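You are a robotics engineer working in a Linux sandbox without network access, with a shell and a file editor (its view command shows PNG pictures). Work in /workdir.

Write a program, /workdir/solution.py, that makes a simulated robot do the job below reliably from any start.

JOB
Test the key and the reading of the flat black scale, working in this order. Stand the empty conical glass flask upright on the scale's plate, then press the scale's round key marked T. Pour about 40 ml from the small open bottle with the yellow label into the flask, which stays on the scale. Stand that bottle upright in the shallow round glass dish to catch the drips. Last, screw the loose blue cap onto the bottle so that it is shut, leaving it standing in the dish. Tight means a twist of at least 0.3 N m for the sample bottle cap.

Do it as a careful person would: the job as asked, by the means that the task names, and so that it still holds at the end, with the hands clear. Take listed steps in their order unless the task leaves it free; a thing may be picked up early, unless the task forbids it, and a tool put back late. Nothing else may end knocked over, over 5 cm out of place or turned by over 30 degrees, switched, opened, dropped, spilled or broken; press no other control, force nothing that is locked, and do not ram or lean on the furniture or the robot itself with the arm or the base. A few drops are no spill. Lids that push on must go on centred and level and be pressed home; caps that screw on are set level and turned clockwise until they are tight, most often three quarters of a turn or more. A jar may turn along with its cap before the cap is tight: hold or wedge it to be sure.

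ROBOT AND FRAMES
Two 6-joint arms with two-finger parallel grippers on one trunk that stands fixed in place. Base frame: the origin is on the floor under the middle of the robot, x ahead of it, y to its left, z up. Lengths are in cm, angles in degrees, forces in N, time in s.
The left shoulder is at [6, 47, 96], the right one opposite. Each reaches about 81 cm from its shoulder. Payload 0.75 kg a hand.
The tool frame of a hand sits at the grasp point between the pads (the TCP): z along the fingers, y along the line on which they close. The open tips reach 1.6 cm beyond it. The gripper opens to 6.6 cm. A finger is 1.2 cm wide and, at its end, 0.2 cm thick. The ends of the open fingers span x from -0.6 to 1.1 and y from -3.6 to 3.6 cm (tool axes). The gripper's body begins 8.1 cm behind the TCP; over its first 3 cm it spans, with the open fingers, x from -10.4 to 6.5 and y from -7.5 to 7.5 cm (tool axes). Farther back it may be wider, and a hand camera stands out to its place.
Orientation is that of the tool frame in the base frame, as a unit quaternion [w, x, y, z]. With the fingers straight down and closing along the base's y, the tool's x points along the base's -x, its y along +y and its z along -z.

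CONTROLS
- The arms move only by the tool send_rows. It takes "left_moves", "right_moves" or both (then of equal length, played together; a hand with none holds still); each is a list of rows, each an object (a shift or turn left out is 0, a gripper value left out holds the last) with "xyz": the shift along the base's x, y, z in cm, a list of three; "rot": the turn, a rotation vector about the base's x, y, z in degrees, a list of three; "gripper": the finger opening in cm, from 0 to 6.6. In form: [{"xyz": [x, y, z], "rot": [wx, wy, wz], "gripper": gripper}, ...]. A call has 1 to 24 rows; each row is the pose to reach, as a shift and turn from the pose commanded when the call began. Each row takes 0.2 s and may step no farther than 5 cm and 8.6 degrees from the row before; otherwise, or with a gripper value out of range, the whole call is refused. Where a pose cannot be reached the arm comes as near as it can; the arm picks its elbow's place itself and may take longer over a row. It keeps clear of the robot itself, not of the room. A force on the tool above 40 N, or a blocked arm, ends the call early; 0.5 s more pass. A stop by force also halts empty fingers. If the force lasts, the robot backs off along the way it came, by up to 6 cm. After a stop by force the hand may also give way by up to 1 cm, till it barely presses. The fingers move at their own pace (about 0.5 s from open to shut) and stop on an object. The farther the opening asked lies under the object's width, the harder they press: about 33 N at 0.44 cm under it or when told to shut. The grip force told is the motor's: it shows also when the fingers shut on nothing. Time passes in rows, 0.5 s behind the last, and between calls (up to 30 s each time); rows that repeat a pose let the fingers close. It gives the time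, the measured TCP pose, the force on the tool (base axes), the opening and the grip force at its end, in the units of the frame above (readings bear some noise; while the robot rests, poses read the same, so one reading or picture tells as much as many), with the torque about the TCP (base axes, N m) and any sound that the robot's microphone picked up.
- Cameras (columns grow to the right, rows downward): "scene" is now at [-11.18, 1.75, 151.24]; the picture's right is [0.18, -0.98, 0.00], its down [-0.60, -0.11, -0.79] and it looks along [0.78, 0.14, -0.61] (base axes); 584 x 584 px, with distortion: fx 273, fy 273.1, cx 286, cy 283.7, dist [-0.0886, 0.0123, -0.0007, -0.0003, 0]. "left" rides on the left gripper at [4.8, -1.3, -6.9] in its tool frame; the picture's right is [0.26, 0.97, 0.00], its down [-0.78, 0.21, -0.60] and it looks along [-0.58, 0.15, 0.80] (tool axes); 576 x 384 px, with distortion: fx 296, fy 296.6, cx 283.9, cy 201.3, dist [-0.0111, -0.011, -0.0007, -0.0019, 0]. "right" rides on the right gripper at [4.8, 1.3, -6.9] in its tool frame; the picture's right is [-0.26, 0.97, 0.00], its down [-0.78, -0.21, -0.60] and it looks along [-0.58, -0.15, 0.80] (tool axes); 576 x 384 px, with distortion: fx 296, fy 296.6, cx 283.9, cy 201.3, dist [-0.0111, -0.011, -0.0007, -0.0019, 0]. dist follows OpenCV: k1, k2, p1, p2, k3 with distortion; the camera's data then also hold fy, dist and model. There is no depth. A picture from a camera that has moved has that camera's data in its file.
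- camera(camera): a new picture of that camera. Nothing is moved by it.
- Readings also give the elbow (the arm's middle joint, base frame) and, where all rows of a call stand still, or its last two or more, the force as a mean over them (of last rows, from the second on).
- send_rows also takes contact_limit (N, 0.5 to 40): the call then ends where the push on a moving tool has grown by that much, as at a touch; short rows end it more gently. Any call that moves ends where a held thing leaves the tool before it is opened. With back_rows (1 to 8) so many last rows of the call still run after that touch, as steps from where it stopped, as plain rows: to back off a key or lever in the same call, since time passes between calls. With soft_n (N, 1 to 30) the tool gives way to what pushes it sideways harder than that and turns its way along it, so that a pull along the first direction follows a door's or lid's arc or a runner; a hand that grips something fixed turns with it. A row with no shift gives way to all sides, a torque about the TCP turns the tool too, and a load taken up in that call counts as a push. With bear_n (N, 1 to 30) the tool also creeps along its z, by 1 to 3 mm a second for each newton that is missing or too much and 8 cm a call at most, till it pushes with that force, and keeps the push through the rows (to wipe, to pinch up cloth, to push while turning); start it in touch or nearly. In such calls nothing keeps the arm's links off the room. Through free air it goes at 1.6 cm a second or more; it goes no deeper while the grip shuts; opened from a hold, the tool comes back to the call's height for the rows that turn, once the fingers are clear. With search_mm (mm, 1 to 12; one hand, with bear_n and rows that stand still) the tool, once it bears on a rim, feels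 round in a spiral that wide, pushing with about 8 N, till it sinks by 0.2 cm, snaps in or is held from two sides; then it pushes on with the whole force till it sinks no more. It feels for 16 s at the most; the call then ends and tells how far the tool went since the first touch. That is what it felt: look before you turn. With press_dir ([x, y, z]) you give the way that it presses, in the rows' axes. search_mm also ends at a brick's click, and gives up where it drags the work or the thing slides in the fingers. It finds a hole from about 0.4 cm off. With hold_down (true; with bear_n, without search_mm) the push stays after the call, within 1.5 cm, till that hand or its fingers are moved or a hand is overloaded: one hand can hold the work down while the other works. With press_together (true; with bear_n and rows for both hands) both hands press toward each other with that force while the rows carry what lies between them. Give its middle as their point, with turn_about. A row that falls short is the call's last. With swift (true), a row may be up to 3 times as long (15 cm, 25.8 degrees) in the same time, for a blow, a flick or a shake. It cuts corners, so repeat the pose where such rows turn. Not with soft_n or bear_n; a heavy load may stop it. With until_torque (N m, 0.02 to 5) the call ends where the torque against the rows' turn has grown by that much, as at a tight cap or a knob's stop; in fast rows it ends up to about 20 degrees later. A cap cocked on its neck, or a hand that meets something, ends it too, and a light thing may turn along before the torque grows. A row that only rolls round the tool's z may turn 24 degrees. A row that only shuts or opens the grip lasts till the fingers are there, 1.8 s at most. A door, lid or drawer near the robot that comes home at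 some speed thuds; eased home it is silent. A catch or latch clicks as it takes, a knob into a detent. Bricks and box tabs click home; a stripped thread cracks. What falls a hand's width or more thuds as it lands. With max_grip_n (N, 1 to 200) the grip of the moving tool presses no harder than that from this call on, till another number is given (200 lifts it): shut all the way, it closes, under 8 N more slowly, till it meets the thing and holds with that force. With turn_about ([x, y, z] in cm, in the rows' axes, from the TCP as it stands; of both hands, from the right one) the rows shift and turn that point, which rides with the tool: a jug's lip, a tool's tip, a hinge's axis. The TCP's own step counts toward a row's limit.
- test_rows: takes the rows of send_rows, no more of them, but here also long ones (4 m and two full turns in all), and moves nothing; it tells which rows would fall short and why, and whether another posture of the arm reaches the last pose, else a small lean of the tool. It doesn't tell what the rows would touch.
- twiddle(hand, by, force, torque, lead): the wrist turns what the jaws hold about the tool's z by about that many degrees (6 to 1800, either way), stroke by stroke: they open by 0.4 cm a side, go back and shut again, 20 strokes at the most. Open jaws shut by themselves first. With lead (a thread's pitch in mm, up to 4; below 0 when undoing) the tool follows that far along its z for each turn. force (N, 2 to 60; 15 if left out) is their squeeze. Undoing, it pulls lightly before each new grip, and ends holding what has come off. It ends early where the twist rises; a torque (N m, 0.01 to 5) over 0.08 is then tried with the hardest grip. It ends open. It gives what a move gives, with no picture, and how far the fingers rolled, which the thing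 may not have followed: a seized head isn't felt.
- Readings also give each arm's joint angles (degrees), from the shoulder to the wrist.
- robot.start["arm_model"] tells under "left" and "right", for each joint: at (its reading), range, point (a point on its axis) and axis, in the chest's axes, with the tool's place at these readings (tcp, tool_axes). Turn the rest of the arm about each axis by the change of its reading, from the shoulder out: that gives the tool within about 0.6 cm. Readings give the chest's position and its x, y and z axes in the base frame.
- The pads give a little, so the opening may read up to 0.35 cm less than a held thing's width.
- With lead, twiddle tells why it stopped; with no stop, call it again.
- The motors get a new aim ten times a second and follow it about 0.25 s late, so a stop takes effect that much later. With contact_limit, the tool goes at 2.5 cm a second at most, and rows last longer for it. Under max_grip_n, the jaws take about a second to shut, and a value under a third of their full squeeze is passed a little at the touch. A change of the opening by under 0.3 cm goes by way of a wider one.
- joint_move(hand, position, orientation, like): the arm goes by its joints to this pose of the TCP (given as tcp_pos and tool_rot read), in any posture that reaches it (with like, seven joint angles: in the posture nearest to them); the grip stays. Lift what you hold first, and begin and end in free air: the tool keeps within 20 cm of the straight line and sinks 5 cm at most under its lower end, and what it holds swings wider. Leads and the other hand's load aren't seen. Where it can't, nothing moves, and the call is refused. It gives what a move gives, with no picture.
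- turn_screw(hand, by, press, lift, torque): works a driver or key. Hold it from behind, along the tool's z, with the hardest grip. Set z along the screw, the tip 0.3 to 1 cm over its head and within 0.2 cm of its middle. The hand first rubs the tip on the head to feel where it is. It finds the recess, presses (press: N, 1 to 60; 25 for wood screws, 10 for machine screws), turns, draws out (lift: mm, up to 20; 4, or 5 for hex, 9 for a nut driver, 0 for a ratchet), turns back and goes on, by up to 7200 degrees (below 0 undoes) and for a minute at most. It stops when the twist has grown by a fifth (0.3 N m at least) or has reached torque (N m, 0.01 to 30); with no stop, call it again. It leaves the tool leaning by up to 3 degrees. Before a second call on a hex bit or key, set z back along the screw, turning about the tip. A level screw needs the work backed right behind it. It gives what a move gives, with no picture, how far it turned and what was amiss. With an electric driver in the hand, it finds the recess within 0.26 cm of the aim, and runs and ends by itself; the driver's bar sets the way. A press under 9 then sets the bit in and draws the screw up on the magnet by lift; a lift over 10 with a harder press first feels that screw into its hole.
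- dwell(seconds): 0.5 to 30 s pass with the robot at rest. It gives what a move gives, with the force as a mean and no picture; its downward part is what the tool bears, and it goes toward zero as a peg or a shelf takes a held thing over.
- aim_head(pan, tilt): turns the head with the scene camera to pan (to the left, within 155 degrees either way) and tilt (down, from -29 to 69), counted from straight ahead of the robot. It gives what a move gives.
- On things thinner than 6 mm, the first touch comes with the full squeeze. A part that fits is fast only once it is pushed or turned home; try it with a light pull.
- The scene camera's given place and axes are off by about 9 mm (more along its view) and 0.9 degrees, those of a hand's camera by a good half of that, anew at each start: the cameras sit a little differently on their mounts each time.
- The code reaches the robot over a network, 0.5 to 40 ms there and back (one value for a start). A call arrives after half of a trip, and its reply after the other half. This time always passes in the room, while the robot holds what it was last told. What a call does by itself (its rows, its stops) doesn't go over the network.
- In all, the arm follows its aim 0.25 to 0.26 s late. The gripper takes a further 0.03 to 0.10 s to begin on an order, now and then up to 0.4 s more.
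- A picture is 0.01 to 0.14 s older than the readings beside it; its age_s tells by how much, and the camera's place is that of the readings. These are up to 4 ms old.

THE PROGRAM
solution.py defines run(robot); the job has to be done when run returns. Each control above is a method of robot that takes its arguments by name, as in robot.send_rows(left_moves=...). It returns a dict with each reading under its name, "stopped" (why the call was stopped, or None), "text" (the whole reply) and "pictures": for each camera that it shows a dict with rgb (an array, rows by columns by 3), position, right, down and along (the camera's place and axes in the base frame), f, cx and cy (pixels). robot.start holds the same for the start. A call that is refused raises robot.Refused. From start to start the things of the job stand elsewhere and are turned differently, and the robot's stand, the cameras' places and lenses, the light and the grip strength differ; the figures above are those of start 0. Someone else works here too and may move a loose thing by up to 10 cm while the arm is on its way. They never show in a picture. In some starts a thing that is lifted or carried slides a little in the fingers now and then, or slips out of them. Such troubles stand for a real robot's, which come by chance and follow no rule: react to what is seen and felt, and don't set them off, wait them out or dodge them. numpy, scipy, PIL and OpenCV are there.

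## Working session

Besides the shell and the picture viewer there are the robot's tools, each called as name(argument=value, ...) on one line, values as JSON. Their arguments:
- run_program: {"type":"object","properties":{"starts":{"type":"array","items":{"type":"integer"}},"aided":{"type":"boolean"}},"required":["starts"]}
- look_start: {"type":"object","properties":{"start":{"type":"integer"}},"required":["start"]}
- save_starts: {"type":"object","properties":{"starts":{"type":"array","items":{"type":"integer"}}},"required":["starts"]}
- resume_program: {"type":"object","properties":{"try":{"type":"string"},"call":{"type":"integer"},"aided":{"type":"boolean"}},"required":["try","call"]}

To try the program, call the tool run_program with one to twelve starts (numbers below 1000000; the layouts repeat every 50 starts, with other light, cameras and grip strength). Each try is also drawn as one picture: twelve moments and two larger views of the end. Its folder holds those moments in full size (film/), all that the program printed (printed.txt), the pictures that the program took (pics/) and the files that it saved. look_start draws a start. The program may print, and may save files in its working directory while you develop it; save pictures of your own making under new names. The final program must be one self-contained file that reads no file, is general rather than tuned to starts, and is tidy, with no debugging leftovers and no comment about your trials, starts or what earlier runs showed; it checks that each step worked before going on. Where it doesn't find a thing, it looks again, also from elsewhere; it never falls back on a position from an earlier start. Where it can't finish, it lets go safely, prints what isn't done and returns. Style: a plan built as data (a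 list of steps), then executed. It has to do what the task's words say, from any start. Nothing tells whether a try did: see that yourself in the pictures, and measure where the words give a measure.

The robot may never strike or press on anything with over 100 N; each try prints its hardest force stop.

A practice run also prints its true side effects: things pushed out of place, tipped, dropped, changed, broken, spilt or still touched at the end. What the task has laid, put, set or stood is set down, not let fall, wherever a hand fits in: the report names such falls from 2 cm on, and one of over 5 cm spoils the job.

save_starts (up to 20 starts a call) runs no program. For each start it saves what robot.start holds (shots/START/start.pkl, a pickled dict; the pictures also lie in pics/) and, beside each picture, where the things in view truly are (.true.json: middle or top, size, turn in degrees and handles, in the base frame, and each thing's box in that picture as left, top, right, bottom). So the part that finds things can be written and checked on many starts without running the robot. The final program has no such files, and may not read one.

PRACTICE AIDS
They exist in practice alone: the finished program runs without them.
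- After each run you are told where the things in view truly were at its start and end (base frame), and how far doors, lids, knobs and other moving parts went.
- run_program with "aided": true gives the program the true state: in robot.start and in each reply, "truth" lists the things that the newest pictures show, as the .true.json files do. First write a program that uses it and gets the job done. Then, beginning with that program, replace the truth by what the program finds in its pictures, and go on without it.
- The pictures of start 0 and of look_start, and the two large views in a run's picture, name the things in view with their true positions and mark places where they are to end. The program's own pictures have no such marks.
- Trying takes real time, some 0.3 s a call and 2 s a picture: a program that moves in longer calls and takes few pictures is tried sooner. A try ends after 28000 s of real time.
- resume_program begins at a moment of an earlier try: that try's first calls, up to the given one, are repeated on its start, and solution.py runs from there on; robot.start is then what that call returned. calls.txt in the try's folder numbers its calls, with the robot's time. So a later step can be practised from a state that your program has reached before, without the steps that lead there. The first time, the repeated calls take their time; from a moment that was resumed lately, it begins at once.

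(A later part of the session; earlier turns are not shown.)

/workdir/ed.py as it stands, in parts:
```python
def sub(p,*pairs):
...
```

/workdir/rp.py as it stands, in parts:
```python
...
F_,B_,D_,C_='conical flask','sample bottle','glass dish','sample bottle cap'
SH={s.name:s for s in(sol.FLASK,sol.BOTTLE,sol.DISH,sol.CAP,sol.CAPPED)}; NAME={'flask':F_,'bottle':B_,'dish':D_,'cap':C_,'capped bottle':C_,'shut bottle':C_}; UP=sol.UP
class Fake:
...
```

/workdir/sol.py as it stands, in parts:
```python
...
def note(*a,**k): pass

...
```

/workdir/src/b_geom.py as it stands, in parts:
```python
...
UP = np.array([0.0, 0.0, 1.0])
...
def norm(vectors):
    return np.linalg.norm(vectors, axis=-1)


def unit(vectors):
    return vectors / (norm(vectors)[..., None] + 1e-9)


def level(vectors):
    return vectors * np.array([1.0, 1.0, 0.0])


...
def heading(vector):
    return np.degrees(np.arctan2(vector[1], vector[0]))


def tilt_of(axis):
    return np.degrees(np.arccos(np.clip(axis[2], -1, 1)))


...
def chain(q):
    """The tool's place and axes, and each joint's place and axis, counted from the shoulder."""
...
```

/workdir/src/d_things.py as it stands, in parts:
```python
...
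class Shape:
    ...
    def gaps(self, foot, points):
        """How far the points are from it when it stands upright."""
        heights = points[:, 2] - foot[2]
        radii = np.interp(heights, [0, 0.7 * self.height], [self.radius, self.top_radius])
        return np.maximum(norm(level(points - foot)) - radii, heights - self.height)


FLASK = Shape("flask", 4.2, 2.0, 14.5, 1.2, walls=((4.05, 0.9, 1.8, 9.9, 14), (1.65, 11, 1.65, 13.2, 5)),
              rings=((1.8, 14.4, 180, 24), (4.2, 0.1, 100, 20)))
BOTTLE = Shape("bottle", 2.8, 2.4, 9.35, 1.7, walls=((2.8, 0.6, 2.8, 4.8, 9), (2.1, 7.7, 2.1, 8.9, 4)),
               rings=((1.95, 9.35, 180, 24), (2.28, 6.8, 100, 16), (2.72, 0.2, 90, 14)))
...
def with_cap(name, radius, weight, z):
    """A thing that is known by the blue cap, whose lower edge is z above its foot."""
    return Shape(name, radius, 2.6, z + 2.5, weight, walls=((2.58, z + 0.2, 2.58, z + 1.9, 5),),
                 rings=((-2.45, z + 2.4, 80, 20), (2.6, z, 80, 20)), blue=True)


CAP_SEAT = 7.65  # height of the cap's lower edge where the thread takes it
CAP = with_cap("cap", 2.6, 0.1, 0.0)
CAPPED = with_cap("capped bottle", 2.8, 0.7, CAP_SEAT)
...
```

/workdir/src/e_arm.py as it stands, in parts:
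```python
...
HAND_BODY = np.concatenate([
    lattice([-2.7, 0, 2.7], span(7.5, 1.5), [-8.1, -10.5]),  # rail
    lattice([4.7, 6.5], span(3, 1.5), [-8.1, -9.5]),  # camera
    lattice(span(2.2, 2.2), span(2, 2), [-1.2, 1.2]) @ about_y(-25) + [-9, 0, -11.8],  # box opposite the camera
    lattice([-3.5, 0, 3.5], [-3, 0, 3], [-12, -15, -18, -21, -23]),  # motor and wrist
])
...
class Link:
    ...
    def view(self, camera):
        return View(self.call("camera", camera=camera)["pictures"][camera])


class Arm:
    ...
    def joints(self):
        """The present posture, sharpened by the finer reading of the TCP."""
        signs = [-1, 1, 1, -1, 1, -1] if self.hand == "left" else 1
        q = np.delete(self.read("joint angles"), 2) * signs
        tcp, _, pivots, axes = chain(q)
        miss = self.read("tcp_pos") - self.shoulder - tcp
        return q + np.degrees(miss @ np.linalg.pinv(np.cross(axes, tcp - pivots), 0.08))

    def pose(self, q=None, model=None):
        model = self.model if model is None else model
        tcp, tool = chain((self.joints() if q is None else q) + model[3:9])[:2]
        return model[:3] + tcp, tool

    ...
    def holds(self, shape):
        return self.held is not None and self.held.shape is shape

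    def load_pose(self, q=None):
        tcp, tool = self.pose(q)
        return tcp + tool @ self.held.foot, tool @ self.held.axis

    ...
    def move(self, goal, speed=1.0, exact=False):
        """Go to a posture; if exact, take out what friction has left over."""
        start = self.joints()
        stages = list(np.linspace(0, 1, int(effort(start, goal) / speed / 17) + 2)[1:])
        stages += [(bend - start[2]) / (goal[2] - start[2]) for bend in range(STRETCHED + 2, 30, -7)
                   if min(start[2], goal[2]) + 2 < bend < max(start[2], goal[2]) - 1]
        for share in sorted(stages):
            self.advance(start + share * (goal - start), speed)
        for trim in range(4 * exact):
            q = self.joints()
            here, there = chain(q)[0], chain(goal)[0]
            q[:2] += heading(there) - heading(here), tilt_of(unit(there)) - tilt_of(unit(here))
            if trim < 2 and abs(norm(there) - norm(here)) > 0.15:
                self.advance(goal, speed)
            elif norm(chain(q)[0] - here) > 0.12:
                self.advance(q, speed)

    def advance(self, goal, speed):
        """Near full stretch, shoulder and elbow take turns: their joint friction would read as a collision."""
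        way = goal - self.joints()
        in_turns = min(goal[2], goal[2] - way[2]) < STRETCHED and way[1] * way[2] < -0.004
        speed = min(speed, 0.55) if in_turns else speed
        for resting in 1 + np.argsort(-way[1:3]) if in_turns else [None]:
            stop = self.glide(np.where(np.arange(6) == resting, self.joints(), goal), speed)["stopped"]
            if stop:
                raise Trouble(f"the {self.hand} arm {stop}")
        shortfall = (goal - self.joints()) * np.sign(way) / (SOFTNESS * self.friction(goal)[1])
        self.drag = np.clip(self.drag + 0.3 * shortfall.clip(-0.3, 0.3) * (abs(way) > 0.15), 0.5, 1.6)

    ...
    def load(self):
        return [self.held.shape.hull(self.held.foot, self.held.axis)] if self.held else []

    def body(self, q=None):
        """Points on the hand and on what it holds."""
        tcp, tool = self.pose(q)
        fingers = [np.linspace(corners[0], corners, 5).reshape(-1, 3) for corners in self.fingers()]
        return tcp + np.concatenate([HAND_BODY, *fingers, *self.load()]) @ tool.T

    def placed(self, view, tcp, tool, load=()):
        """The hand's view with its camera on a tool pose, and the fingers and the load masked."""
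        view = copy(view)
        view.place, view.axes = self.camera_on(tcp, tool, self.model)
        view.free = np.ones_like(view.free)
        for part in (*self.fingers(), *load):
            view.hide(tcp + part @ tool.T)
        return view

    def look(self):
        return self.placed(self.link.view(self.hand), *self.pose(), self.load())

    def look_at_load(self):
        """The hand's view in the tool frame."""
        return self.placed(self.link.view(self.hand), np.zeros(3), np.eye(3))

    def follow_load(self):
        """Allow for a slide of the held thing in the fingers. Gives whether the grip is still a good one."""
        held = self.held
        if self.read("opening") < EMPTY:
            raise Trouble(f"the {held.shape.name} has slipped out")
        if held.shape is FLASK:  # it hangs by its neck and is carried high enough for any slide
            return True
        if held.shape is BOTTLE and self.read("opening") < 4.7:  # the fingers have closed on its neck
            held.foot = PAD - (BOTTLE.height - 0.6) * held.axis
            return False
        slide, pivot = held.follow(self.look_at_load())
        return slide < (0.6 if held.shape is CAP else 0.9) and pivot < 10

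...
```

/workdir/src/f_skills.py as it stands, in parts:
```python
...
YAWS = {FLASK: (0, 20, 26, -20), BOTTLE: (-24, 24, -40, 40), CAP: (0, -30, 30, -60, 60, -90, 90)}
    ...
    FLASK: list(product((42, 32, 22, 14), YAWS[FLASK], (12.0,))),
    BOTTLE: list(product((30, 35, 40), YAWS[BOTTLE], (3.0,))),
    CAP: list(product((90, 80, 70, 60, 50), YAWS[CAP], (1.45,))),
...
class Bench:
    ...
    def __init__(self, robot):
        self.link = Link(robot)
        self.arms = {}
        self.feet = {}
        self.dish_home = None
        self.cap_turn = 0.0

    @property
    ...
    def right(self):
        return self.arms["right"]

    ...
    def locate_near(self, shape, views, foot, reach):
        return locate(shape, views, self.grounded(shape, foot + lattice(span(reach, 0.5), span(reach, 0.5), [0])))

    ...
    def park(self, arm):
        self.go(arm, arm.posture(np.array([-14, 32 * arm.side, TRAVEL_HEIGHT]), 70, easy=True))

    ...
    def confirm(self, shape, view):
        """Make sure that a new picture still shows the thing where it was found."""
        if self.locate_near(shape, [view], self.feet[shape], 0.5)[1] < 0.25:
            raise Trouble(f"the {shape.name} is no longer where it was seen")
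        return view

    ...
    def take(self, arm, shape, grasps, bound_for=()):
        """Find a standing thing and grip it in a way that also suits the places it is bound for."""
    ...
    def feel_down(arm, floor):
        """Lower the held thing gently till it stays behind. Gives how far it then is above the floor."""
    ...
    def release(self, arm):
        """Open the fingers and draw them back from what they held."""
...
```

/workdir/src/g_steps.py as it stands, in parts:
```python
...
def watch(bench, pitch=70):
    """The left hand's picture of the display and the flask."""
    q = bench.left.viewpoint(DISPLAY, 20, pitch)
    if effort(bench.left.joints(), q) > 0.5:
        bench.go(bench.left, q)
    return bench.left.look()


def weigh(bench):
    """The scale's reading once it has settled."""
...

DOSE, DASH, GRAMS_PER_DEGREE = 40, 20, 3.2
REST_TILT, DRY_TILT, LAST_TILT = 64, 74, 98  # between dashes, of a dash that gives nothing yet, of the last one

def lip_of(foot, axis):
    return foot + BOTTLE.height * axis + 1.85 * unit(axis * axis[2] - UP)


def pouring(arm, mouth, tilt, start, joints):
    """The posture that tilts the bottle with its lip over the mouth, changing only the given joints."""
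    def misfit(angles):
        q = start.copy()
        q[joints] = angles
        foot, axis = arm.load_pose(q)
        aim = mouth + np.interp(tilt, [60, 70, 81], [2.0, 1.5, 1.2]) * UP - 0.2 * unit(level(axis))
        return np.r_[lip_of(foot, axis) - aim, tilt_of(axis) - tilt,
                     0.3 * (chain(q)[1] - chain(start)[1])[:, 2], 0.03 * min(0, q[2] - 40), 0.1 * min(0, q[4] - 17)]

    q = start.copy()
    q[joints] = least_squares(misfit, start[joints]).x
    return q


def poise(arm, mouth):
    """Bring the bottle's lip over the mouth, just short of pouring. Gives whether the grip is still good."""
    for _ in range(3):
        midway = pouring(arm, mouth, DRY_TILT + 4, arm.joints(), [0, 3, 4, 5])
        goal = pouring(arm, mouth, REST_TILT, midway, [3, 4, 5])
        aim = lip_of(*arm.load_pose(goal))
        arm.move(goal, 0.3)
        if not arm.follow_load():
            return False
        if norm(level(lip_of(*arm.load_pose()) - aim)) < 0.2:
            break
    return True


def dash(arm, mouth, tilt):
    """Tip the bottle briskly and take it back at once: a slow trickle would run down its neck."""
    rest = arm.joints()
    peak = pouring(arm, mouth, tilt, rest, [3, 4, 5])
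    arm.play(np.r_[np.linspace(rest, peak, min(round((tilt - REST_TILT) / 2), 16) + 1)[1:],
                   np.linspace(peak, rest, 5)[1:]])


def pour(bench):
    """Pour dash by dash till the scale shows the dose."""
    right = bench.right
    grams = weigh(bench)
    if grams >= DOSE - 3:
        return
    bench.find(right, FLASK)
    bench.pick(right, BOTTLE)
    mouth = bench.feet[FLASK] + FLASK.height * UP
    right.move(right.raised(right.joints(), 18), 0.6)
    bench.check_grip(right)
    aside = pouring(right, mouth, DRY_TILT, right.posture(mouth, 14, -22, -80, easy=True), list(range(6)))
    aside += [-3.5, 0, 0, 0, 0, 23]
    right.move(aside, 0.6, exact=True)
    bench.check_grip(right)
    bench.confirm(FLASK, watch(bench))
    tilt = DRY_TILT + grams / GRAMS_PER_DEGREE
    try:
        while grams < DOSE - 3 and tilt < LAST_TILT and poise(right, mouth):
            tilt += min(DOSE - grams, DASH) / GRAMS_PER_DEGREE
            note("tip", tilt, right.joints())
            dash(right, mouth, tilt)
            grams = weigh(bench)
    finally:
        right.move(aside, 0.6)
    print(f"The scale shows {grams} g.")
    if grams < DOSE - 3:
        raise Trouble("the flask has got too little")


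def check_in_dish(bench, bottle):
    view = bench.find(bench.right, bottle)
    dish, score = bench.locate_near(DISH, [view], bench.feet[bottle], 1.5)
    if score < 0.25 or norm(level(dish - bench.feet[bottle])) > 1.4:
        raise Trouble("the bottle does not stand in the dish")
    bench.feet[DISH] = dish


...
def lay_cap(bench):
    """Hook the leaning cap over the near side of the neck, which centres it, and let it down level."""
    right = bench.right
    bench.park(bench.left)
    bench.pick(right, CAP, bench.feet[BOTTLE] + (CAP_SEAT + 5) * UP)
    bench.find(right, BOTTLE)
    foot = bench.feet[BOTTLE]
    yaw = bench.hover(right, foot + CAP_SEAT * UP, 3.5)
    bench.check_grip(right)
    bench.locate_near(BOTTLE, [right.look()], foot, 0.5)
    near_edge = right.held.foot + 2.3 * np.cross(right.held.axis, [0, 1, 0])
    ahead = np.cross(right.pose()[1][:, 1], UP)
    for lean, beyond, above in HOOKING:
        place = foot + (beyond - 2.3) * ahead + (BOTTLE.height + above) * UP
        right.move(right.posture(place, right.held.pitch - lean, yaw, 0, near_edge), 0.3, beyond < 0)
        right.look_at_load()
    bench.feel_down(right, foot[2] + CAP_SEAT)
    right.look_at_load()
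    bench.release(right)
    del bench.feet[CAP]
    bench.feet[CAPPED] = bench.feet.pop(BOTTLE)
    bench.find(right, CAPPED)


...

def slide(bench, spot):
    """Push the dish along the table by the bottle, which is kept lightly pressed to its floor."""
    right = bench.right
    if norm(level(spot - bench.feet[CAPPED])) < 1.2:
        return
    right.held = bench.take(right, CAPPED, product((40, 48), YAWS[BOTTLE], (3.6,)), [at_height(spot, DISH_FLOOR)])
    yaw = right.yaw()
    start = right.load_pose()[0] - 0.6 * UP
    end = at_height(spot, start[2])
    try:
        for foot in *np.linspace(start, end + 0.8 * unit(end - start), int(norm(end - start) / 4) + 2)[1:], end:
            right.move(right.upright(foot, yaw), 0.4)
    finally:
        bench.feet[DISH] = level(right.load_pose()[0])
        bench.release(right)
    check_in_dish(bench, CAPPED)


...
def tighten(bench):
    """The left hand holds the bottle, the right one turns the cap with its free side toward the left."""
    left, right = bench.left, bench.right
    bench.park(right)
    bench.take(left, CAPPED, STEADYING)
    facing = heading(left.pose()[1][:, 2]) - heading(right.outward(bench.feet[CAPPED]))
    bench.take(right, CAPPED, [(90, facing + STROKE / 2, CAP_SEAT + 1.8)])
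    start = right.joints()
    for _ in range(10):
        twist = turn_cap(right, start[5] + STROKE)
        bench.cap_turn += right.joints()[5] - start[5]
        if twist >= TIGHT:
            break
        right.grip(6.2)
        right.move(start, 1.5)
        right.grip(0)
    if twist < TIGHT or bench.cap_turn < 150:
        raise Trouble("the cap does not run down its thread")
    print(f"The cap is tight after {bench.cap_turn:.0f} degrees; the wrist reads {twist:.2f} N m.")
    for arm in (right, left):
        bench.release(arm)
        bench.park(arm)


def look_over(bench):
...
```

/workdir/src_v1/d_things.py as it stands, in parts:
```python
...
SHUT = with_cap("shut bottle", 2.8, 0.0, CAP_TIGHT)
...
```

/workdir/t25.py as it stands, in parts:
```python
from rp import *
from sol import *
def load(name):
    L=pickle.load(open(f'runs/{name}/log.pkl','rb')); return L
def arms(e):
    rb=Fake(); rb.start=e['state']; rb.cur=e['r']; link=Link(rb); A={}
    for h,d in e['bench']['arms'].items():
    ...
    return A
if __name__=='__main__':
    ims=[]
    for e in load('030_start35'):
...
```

```bash
cd /workdir; cat src/c_view.py src/c_view_display.py; sed -n 75,120p src/d_things.py
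```

```text
# ---------------------------------------------------------------- pictures

TABLE_HEIGHT = 90.0
TABLE_FRONT, TABLE_BACK = -21.0, 9.5
SCALE_HALF = np.array([11.0, 8.47])
SCALE_TOP, SCALE_RIM = 1.8, 1.7
PAN = np.array([1.8, 0.0, SCALE_TOP])
DISPLAY = np.array([-8.6, 0.0, 1.85])
DISPLAY_HALF = np.array([1.2, 3.0])
KEY = np.array([-8.6, -5.5, 2.1])
GLOW = 0.24  # pixels by which a bright area spreads into a dark one


class View:
    """A picture with its camera's place and axes, and a mask of what the fingers leave free."""

    def __init__(self, picture):
        self.rgb = np.asarray(picture["rgb"], np.float32)
        self.grey = self.rgb.mean(2)
        self.free = np.ones(self.grey.shape, np.uint8)
        self.focal = np.array([picture["f"], picture["fy"]])
        self.centre = np.array([picture["cx"], picture["cy"]])
        self.distortion = picture["dist"][:4]
        self.place = np.array(picture["position"], float)
        axes = np.c_[picture["right"], picture["down"], picture["along"]]
        self.axes = Rotation.from_matrix(axes).as_matrix()

    def moved(self, change):
        """The camera's pose after a shift and a turn (six numbers, or rows of six)."""
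        return self.place + change[..., :3], rotation(change[..., 3:]) @ self.axes

    def pixels(self, points, pose=None):
        place, axes = pose or (self.place, self.axes)
        seen = (points - place[..., None, :]) @ axes
        depth = np.maximum(seen[..., 2], 0.3)
        x, y = seen[..., 0] / depth, seen[..., 1] / depth
        k1, k2, p1, p2 = self.distortion
        r2 = np.minimum(x * x + y * y, 3)
        gain = 1 + r2 * (k1 + k2 * r2) + 2 * (p1 * y + p2 * x)
        return np.stack([x * gain + p2 * r2, y * gain + p1 * r2], -1) * self.focal + self.centre

    def hide(self, points):
        """Mask what lies behind the body that the points span."""
        corners = cv2.convexHull(self.pixels(points).clip(-2000, 2000).astype(np.int32))
        cv2.fillConvexPoly(self.free, corners, 0)
        cv2.polylines(self.free, [corners], True, 0, 9)

    def flat(self, xs, ys, height):
        """The picture redrawn on a level plane, with x down the rows and y along them."""
        pixels = self.pixels(lattice(xs, ys, [height]))
        return sample(self.grey, pixels).reshape(len(xs), len(ys))


def sample(image, pixels, order=1):
    return map_coordinates(image, [pixels[..., 1], pixels[..., 0]], order=order)


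def across(tangents):
    return unit(tangents[..., ::-1] * [-1, 1])


def edge(start, end, count, bright):
    """Points of a straight edge, each with a neighbour along it and one on its bright side."""
    points = np.linspace(start, end, count)
    along = unit(points[-1] - points[0])
    return np.stack([points, points + 0.05 * along, points + 0.05 * np.array(bright)])


def scale_edges(eye):
    """Edges of the display, the table's back and the plate, less those seen against its shadow."""
    (x, _, z), (deep, wide), (long, broad) = DISPLAY, DISPLAY_HALF, SCALE_HALF
    edges = []
    if eye[0] > -long - 3:
        edges.append(edge([-long, -6, SCALE_RIM], [-long, 6, SCALE_RIM], 16, [-1, 0, 0]))
    for s in (1, -1):
        edges += [edge([x + s * deep, -2.6, z], [x + s * deep, 2.6, z], 12, [-s, 0, 0]),
                  edge([x - 0.8, s * wide, z], [x + 0.8, s * wide, z], 8, [0, -s, 0]),
                  edge([TABLE_BACK, s * 13, 0], [TABLE_BACK, s * 38, 0], 16, [-1, 0, 0])]
        if s * eye[1] < broad + 3:
            edges.append(edge([-8.5, s * broad, SCALE_RIM], [6, s * broad, SCALE_RIM], 24, [0, s, 0]))
    return np.concatenate(edges, 1)


FINGER_LINES = np.array([
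    [[-0.155, -0.03, 1.58], [-2.83, 0.69, -6.0]],
    [[0.805, 0.22, 1.58], [2.37, 3.36, -6.0]],
    [[-0.155, -0.03, 1.58], [0.805, -0.025, 1.58]],
])
FINGER_HULL = np.vstack([*FINGER_LINES, [[-2.8, 3.4, -6], [2.4, 0.7, -5], [3.3, 2.5, -5.2]]])


def on_finger(points, side, opening):
    """Tool coordinates of points that are counted from a finger's inner face."""
    return (np.array(points) + [0, opening / 2, 0]) * [1, side, 1]


def finger_edges(opening):
    """The outline of both fingers in the tool frame, as the hand's own camera sees it."""
    edges = []
    for side in (1, -1):
        (a, b), (c, d), (e, f) = on_finger(FINGER_LINES, side, opening)
        edges += [edge(a + 0.03 * (b - a), a + 0.55 * (b - a), 20, [-1, 0, 0]),
                  edge(c + 0.03 * (d - c), c + 0.4 * (d - c), 20, [1, 0, 0]),
                  edge(e + 0.2 * (f - e), e + 0.8 * (f - e), 8, [0, 0, 1])]
    return np.concatenate(edges, 1)


def edge_normals(view, edges):
    at, ahead, bright = view.pixels(edges)
    normals = across(ahead - at)
    return at, normals * np.sign(((bright - at) * normals).sum(1))[:, None]


def trace_edges(view, edges, reach):
    """Near each edge point, the pixel where the picture steps most steeply from dark to bright."""
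    at, normals = edge_normals(view, edges)
    steps = span(reach + 2, 0.25)
    lines = at[:, None] + normals[:, None] * steps[:, None]
    grey = np.mean([sample(view.grey, lines + k * across(normals)[:, None]) for k in (-1, 0, 1)], 0)
    slopes = 4 * gaussian_filter1d(grey, 3, axis=1, order=1)[:, 8:-8]
    clear = sample(view.free, lines, 0).all(1) & (slopes.max(1) > 8)
    return at + normals * (steps[slopes.argmax(1) + 8, None] + GLOW), normals, clear


def align(view, edges, guesses, leeway):
    """Move the view's camera till the edges fit its picture. Gives the pose's covariance or None."""
    normals = 4 * edge_normals(view, edges)[1]
    at = view.pixels(edges[0], view.moved(guesses))
    step = sample(view.grey, at + normals, 0) - sample(view.grey, at - normals, 0)
    shown = sample(view.free, at + normals, 0) * sample(view.free, at - normals, 0)
    best = guesses[(np.clip(step, -60, 60) * shown).sum(1).argmax()]
    view.place, view.axes = view.moved(best)
    for reach in (10, 6, 3, 2):
        found, normals, clear = trace_edges(view, edges, reach)

        def misfit(change):
            gaps = (view.pixels(edges[0], view.moved(change)) - found) * normals
            return np.r_[gaps[clear].sum(1), 0.3 * (best + change) / leeway]

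        fit = least_squares(misfit, np.zeros(6), loss="cauchy", f_scale=max(0.4, reach / 5))
        view.place, view.axes = view.moved(fit.x)
        best = best + fit.x
    fitting = (abs(fit.fun[:-6]) < 0.7).sum()
    view.info = fitting, clear.sum(), np.median(abs(fit.fun)), best, found, normals, clear
    if fitting < max(45, 0.7 * clear.sum()):
        return None
    return 0.5**2 * np.linalg.inv(fit.jac.T @ fit.jac + np.diag((0.3 / leeway) ** 2))


def find_bench(view):
    """Origin and heading of the bench frame from the head camera's picture, or None."""
    xs, ys = np.arange(10, 100, 0.4), np.arange(-55, 55, 0.4)
    above = np.log(view.flat(xs, ys, TABLE_HEIGHT + SCALE_TOP) + 20)
    patch = span(14, 0.4)
    matches = []
    for yaw in span(30, 1.5):
        points = (lattice(patch, patch, [0]) @ about_z(yaw))[:, :2]
        dark = (abs(points) < SCALE_HALF).all(1) | (points[:, 0] > TABLE_BACK - 1.5)
        bright = ~dark | (abs(points - DISPLAY[:2]) < DISPLAY_HALF).all(1)
        pattern = bright.reshape(len(patch), -1).astype(np.float32)
        _, score, _, (j, i) = cv2.minMaxLoc(cv2.matchTemplate(above, pattern, cv2.TM_CCOEFF_NORMED))
        matches.append((score, xs[i] + 14, ys[j] + 14, yaw))
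    score, x, y, yaw = max(matches)
    view.info = score
    return (np.array([x, y, TABLE_HEIGHT]), yaw) if score > 0.75 else None


# The display's ten digits and its "g", eight dots wide each.
GLYPHS = np.hsplit(np.array([[" .+#".index(dot) for dot in row] for row in [
    "  .++.      ..     ...    .+..      ...   .....   ..+.   ......   .....   ..+           ",
    " +##+#.   .+#+   .+++++ .+####.    .##.  +##+++  .##+++  ++++++. .++++.  +##+++         ",
    ".##..#+.  +##+   +#+.+#..#...#+.   +##.  +#+..   +#..+.  ...+#+..##..++..##..+#.  .     ",
    ".#+  +#.  ..#+   ..  +#. .  .##.  +++#+ .++.    .#+         .#+ .#+  +#..#+  +#..++++++.",
    "+#.  +#.   .#+      .##.   .+#.  .#..#+ .##+++. .#+.++.    .++   ++.+#+ .#+  +#.+#+.+#+.",
    "+#.  +#.   .#+     .+#+   .+#+.  ++ .#. .++++++..##++#+.   +#.   .##+#. .#+.+##.#+. .++.",
    "+#.  +#.   .#+    .+#+     ..++.+#. +#+  .   +#..#+..+#.  .##   .#+..++. .++++#.#+   ++.",
    "+#+  +#.   .#+   .+#.    .   +#.+#++###+     +#..#+  +#.  .#+   .#+  +#.  .. +#.++   ++.",
    ".#+ .##.   .##. .+#+... ++. .##.....+##..++..##..++. +#.  +#.   .#+..+#. .+ .##.++. .#+.",
    " +#+##.  .+###++.###+++..+#+##+     .#+ .+#+##+  .+++#+   ++.   .+#++#+ .+#+##. .++++#+.",
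    "  .++.    .............. .+++.      ...   ....    .++..   ..      .+..    .++.   ....++.",
    "                                                                                ... .++ ",
    "                                                                                .+++++. ",
]], float), 11)
GLYPH_DOT = 0.1456


def printed(grams):
    """The dots of the display when it shows that weight."""
    text = np.hstack([GLYPHS[int(digit)] for digit in str(grams)] + [np.zeros((13, 5)), GLYPHS[10]])
    return np.pad(text, ((0, 0), ((39 - text.shape[1]) // 2,) * 2)).ravel()


def read_display(view):
    """The grams that the display shows in a view, or None if it is not legible."""
    dots = DISPLAY - GLYPH_DOT * lattice(np.arange(13) - 6.6, np.arange(39) - 19.1, [0])
    shifts = lattice(span(0.6, 0.05), span(0.6, 0.05), [0])
    seen, known = (unit(rows - rows.mean(1, keepdims=True)) for rows in
                   (-sample(view.grey, view.pixels(dots + shifts[:, None])), np.array([*map(printed, range(400))])))
    likeness = (seen @ known.T).max(0)
    note("  read", int(likeness.argmax()), np.sort(likeness)[-2:])
    return int(likeness.argmax()) if likeness.max() > 0.8 else None
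CAP = with_cap("cap", 2.6, 0.1, 0.0)
CAPPED = with_cap("capped bottle", 2.8, 0.7, CAP_SEAT)


def line_field(view, blue, blur):
    """At each pixel a complex number: twice the angle of the line there, and how plain it is (to 1)."""
    rgb = np.log(cv2.GaussianBlur(view.rgb, (0, 0), 0.7) + 40)
    image = rgb[..., 2] - rgb[..., :2].mean(2) if blue else rgb.mean(2)
    dx, dy = cv2.Scharr(image, -1, 1, 0) / 32, cv2.Scharr(image, -1, 0, 1) / 32
    xx, yy, xy = (cv2.GaussianBlur(part, (0, 0), blur) for part in (dx * dx, dy * dy, dx * dy))
    return (yy - xx - 2j * xy) / (xx + yy + (0.06 if blue else 0.015) * np.sqrt(xx + yy) + 1e-9)


class Finder:
    """Scores poses of a shape by how well its outline lies on the lines in some views."""

    def __init__(self, shape, views, blur=0.8):
        self.shape, self.views = shape, views
        self.fields = [line_field(view, shape.blue, blur) for view in views]

    def scores(self, feet, axes=UP, order=1):
        total, count = 0.0, 12.0
        for view, field in zip(self.views, self.fields):
            points, directions = self.shape.outline(feet, axes, view.place)
            at = view.pixels(points)
            along = unit(view.pixels(points + 0.02 * directions) - at) @ [1, -1j]
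            shown = sample(view.free, at, 0)
            total = total + ((sample(field, at, order) * along**2).real * shown).sum(1)
            count = count + shown.sum(1)
        return total / np.sqrt(count * (12 + len(self.views) * shown.shape[1]))


def locate(shape, views, places):
    """The foot of the upright shape that fits best at or near one of the places, and its score."""
    rough = Finder(shape, views, 1.6).scores(places, order=0)
    near = lattice(span(0.2, 0.2), span(0.2, 0.2), [0])
    feet = (places[np.argsort(-rough)[:40], None] + near).reshape(-1, 3)
    finder = Finder(shape, views)
    feet = feet[finder.scores(feet).argmax()] + lattice(span(0.2, 0.04), span(0.2, 0.04), [0])
    scores = finder.scores(feet)
    return feet[scores.argmax()], scores.max()
```

```bash
cd /workdir; cp -r src src_v3; python3 - <<'E'
from ed import sub
sub('src/b_geom.py',("else None\n\n\n\ndef ease","else None\n\n\ndef ease"))
sub('src/c_view.py',("    view.info = fitting, clear.sum(), np.median(abs(fit.fun)), best, found, normals, clear\n",""),("    view.info = score\n",""))
sub('src/d_things.py',('CAPPED = with_cap("capped bottle", 2.8, 0.7, CAP_SEAT)\n','CAPPED = with_cap("capped bottle", 2.8, 0.7, CAP_SEAT)\nSHUT = with_cap("shut bottle", 2.8, 0.7, CAP_SEAT - 0.3)\n'))
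sub('src/e_arm.py',
(("        for trim in range(4 * exact):","    def advance"),'''        for trim in range(7 * exact):
            here, there = chain(self.joints())[0], chain(goal)[0]
            turns = np.array([heading(there) - heading(here), tilt_of(unit(there)) - tilt_of(unit(here))])
            turns *= np.radians(abs(turns)) * norm(here) > [0.1 + 0.02 * trim, 0.13 + 0.06 * trim]
            if trim < 2 and abs(norm(there) - norm(here)) > 0.15:
                self.advance(goal, speed)
            elif turns.any():
                self.advance(self.joints() + np.pad(turns, (0, 4)), speed)

'''),
("        return slide < (0.6 if held.shape is CAP else 0.9) and pivot < 10","        return slide + pivot / 10 < (0.9 if held.shape is CAP else 1.2)"),
(('    def body(self, q=None):','    def placed('),'''    def body(self, q=None, loaded=True):
        """Points on the hand and on what it holds."""
        tcp, tool = self.pose(q)
        fingers = [np.linspace(corners[0], corners, 6).reshape(-1, 3) for corners in self.fingers()]
        return tcp + np.concatenate([HAND_BODY, *fingers, *(self.load() if loaded else ())]) @ tool.T

'''))
sub('src/f_skills.py',("product((30, 35, 40), YAWS[BOTTLE], (3.0,))","product((30, 32), YAWS[BOTTLE], (3.0,))"),
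("        self.dish_home = None\n","        self.dish_home = None\n        self.extra_tilt = 0.0\n"))
sub('src/g_steps.py',
(("DOSE, DASH, GRAMS_PER_DEGREE","def lip_of"),'''DOSE, DASH = 40, 20  # grams in all, and in one dash at most
SPLASH, GRAMS_PER_DEGREE = 5, 2.2  # what a dash gives at the tilt of the one before, and for each degree more
REST_TILT, DRY_TILT, LAST_TILT = 64, 73.3, 98  # between dashes, where the flow begins, of the last dash


'''),
(("def pouring(","def poise("),'''def pouring(arm, mouth, tilt, start, joints):
    """The posture that tilts the bottle with its lip over the mouth and the fingers off the flask.

    Only the given joints change.
    """
    def misfit(angles):
        q = start.copy()
        q[joints] = angles
        foot, axis = arm.load_pose(q)
        aim = mouth + np.interp(tilt, [60, 70, 81], [2.0, 1.5, 1.2]) * UP - 0.2 * unit(level(axis))
        gap = FLASK.gaps(mouth - FLASK.height * UP, arm.body(q, loaded=False)).min()
        return np.r_[lip_of(foot, axis) - aim, tilt_of(axis) - tilt, 0.3 * (chain(q)[1] - chain(start)[1])[:, 2],
                     np.minimum(0, [gap - 0.9, q[2] - 40, q[4] - 17]) * [2, 0.03, 0.1]]

    q = start.copy()
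    q[joints] = least_squares(misfit, start[joints]).x
    return q


'''),
(("    tilt = DRY_TILT + grams / GRAMS_PER_DEGREE\n","    finally:\n        right.move(aside"),'''    try:
        while grams < DOSE - 3 and DRY_TILT + bench.extra_tilt < LAST_TILT and poise(right, mouth):
            bench.confirm(FLASK, watch(bench))
            wanted = min(DOSE, grams + DASH)
            bench.extra_tilt += (wanted - grams - SPLASH) / GRAMS_PER_DEGREE
            note("tip", DRY_TILT + bench.extra_tilt, right.joints())
            dash(right, mouth, DRY_TILT + bench.extra_tilt)
            grams = weigh(bench)
            if abs(grams - wanted) > 6:  # the hand may be touching the flask
                right.move(aside, 0.6)
                grams = weigh(bench)
'''),
("    bench.locate_near(BOTTLE, [right.look()], foot, 0.5)\n","    bench.confirm(BOTTLE, right.look())\n"),
("0.3, beyond < 0)\n        right.look_at_load()\n","0.3, beyond < 0)\n"),
("    bench.feel_down(right, foot[2] + CAP_SEAT)\n    right.look_at_load()\n","    bench.feel_down(right, foot[2] + CAP_SEAT)\n"),
("def slide(bench, spot):","def slide(bench, bottle, spot):"),
("    if norm(level(spot - bench.feet[CAPPED])) < 1.2:","    if norm(level(spot - bench.feet[bottle])) < 1.2:"),
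("bench.take(right, CAPPED, product((40, 48)","bench.take(right, bottle, product((40, 48)"),
("        bench.release(right)\n    check_in_dish(bench, CAPPED)","        bench.release(right)\n    check_in_dish(bench, bottle)"),
("    slide(bench, spot)","    slide(bench, CAPPED, spot)"),
("    check_in_dish(bench, CAPPED)\n    slide(bench, bench.dish_home)","    check_in_dish(bench, SHUT)\n    slide(bench, SHUT, bench.dish_home)"),
("        bench.release(arm)\n        bench.park(arm)\n","        bench.release(arm)\n        bench.park(arm)\n    bench.feet[SHUT] = bench.feet.pop(CAPPED)\n"))
sub('rp.py',("sol.CAPPED)","sol.CAPPED,sol.SHUT)"))
E
grep -h " down " runs/037*/notes.txt | sed 's/.*down//' | awk -F']' '{n=split($1,a," "); printf "%s ", a[n]}'; echo; sed -n '/STEP lay_cap/,/STEP bring/p' runs/037_start79/notes.txt | cut -c1-170
```

```text
0.2 -0. 0.1 -0.2 0.4 -0.3 1.6 0. -0. -0.2 -0. -0. 0.1 0. -0. -0.3 -0. -0.2 0.3 -0.1 -0. -0. -0. 0.4 -0.3 -0. 0. -0.1 0.1 0. -0.1 0. -0.1 -0.2 
167 282s STEP lay_cap
171 290s   loc lay_cap/pick/take/find/locate_near cap [-16.54  -5.04   0.  ] 0.54 err [-0.04 -0.04  0.05]
171 290s room right [ 90.   -30.     1.45] 2.02
175 296s   loc lay_cap/pick/take/confirm/locate_near cap [-16.54  -5.     0.  ] 0.53 err [-0.04  0.    0.05]
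175 296s   loc lay_cap/pick/take/locate_near cap [-16.54  -5.04   0.  ] 0.59 err [-0.04 -0.04  0.05]
180 302s   exact lay_cap/pick/take 3 [-0.02 -0.04 -0.04]
185 306s   held cap err [-0.25 -0.09 -0.24] tilt 0.47 0 op 5.07 rel [-6.5 26.7 -0.4]
185 306s   fit cap 1.09 [-0. -0. -4.]
191 317s   held cap err [-0.01 -0.07 -0.25] tilt 18.88 16 op 5.07 rel [-10.5   7.1  13.2]
191 317s   loc lay_cap/find/locate_near bottle [ -9.66 -31.68   0.4 ] 0.64 err [ 0.24  0.02 -0.02]
193 320s   held cap err [-0.18 -0.11 -0.23] tilt 0.23 3 op 4.98 rel [0.4 0.1 7.9]
193 320s   fit cap 1.08 [-0.2 -0.1 -2. ]
194 320s   held cap err [-0.11 -0.06 -0.43] tilt 2.19 3 op 4.98 rel [0.4 0.1 7.9]
194 320s   loc lay_cap/locate_near bottle [ -9.82 -31.68   0.4 ] 0.48 err [ 0.08  0.02 -0.02]
198 329s   exact lay_cap 4 [ 0.01 -0.01 -0.11]
199 329s   held cap err [-0.01 -0.01 -0.46] tilt 17.69 17 op 4.98 rel [-0.6 -0.5  7.8]
200 331s   exact lay_cap 1 [0.04 0.01 0.  ]
201 331s   held cap err [ 0.03  0.01 -0.45] tilt 17.94 17 op 4.98 rel [-0.6 -0.5  6.3]
203 333s   held cap err [ 0.04  0.01 -0.47] tilt 14.23 13 op 4.98 rel [-0.1 -0.1  6.3]
205 337s   held cap err [-0.04 -0.08 -0.45] tilt 0.17 1 op 4.98 rel [0.3 0.1 5.4]
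209 342s down [ 0.1 -0.3 -0.3 -0.3] [-0.1  0.   0.5  0.9]
210 342s   held cap err [-0.11 -0.11 -0.43] tilt 1.60 2 op 4.98 rel [0.2 0.1 4.3]
215 348s   loc lay_cap/find/locate_near capped bottle [ -9.44 -31.56   0.4 ] 0.56 err [0.06 0.04 0.  ]
215 348s STEP bring_near
```

```bash
cd /workdir; grep -H "tight after 43" runs/034*/printed.txt; for s in 34 7; do sed -n '/STEP tighten/,/STEP put/p' runs/034_start$s/notes.txt | cut -c1-150; done; python3 - <<'E'
from t25 import *
L=load('037_start79')
for t in L[-6]['r'].get('truth',[]):
    if 'sample' in t['name']: print(t)
E
```

```text
runs/034_start34/printed.txt:The cap is tight after 439 degrees; the wrist reads 0.58 N m.
runs/034_start7/printed.txt:The cap is tight after 437 degrees; the wrist reads 0.58 N m.
259 391s STEP tighten
263 398s   loc tighten/take/find/locate_near capped bottle [-10.98 -20.76   0.4 ] 0.58 err [ 0.12 -0.26  0.  ]
263 398s room left [12.  20.   4.8] 2.37
265 401s   loc tighten/take/confirm/locate_near capped bottle [-10.68 -21.14   0.4 ] 0.50 err [ 0.42 -0.64  0.  ]
265 401s   loc tighten/take/locate_near capped bottle [-10.86 -20.88   0.4 ] 0.58 err [ 0.24 -0.38  0.  ]
272 416s   exact tighten/take 4 [ 0.05 -0.09  0.01]
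277 421s   loc tighten/take/find/locate_near capped bottle [-11.16 -20.5    0.4 ] 0.54 err [-0.06 -0.    0.  ]
277 421s room right [ 90.   -48.56   9.45] 0.78
279 424s   loc tighten/take/confirm/locate_near capped bottle [-11.24 -20.5    0.4 ] 0.55 err [-0.14 -0.    0.  ]
279 424s   loc tighten/take/locate_near capped bottle [-11.24 -20.5    0.4 ] 0.60 err [-0.14 -0.    0.  ]
282 428s   exact tighten/take 2 [-0.06 -0.15  0.07]
288 438s   twists [ 0.04 -0.01  0.03  0.01]
296 455s   twists [0.1  0.06 0.08 0.1  0.11]
304 472s   twists [0.1  0.07 0.07 0.07 0.09]
312 490s   twists [0.06 0.11 0.08 0.1  0.11]
320 506s   twists [0.14 0.12 0.09 0.06 0.07]
327 520s   twists [0.15 0.53 0.53 0.58]
336 538s detour 1.80
340 548s STEP put_back
243 378s STEP tighten
247 384s   loc tighten/take/find/locate_near capped bottle [-15.84 -14.58   0.4 ] 0.58 err [-0.14  0.32  0.  ]
247 384s room left [12.  20.   4.8] 2.20
249 387s   loc tighten/take/confirm/locate_near capped bottle [-15.84 -14.5    0.4 ] 0.54 err [-0.14  0.4   0.  ]
249 387s   loc tighten/take/locate_near capped bottle [-15.84 -14.54   0.4 ] 0.61 err [-0.14  0.36  0.  ]
255 401s   exact tighten/take 3 [-0.   -0.1   0.04]
260 406s   loc tighten/take/find/locate_near capped bottle [-15.92 -14.96   0.4 ] 0.56 err [-0.02  0.04  0.  ]
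260 406s room right [ 90.   -62.89   9.45] 1.48
262 411s   loc tighten/take/confirm/locate_near capped bottle [-16.04 -15.     0.4 ] 0.57 err [-0.14  0.    0.  ]
262 411s   loc tighten/take/locate_near capped bottle [-16.  -15.    0.4] 0.61 err [-0.1  0.   0. ]
265 415s   exact tighten/take 2 [-0.01  0.01 -0.03]
271 424s   twists [-0.01  0.04  0.08  0.06]
279 442s   twists [0.06 0.09 0.06 0.1  0.06]
287 460s   twists [0.11 0.07 0.09 0.09 0.09]
295 477s   twists [0.1  0.1  0.12 0.08 0.05]
303 494s   twists [0.08 0.1  0.09 0.06 0.1 ]
310 508s   twists [0.23 0.43 0.51 0.58]
321 534s STEP put_backTraceback (most recent call last):
  File "<stdin>", line 1, in <module>
  File "/workdir/t25.py", line 1, in <module>
    from rp import *
  File "/workdir/rp.py", line 5, in <module>
    SH={s.name:s for s in(sol.FLASK,sol.BOTTLE,sol.DISH,sol.CAP,sol.CAPPED,sol.SHUT)}; NAME={'flask':F_,'bottle':B_,'dish':D_,'cap':C_,'capped bottle':C_,'shut bottle':C_}; UP=sol.UP
                                                                           ^^^^^^^^
AttributeError: module 'sol' has no attribute 'SHUT'
```

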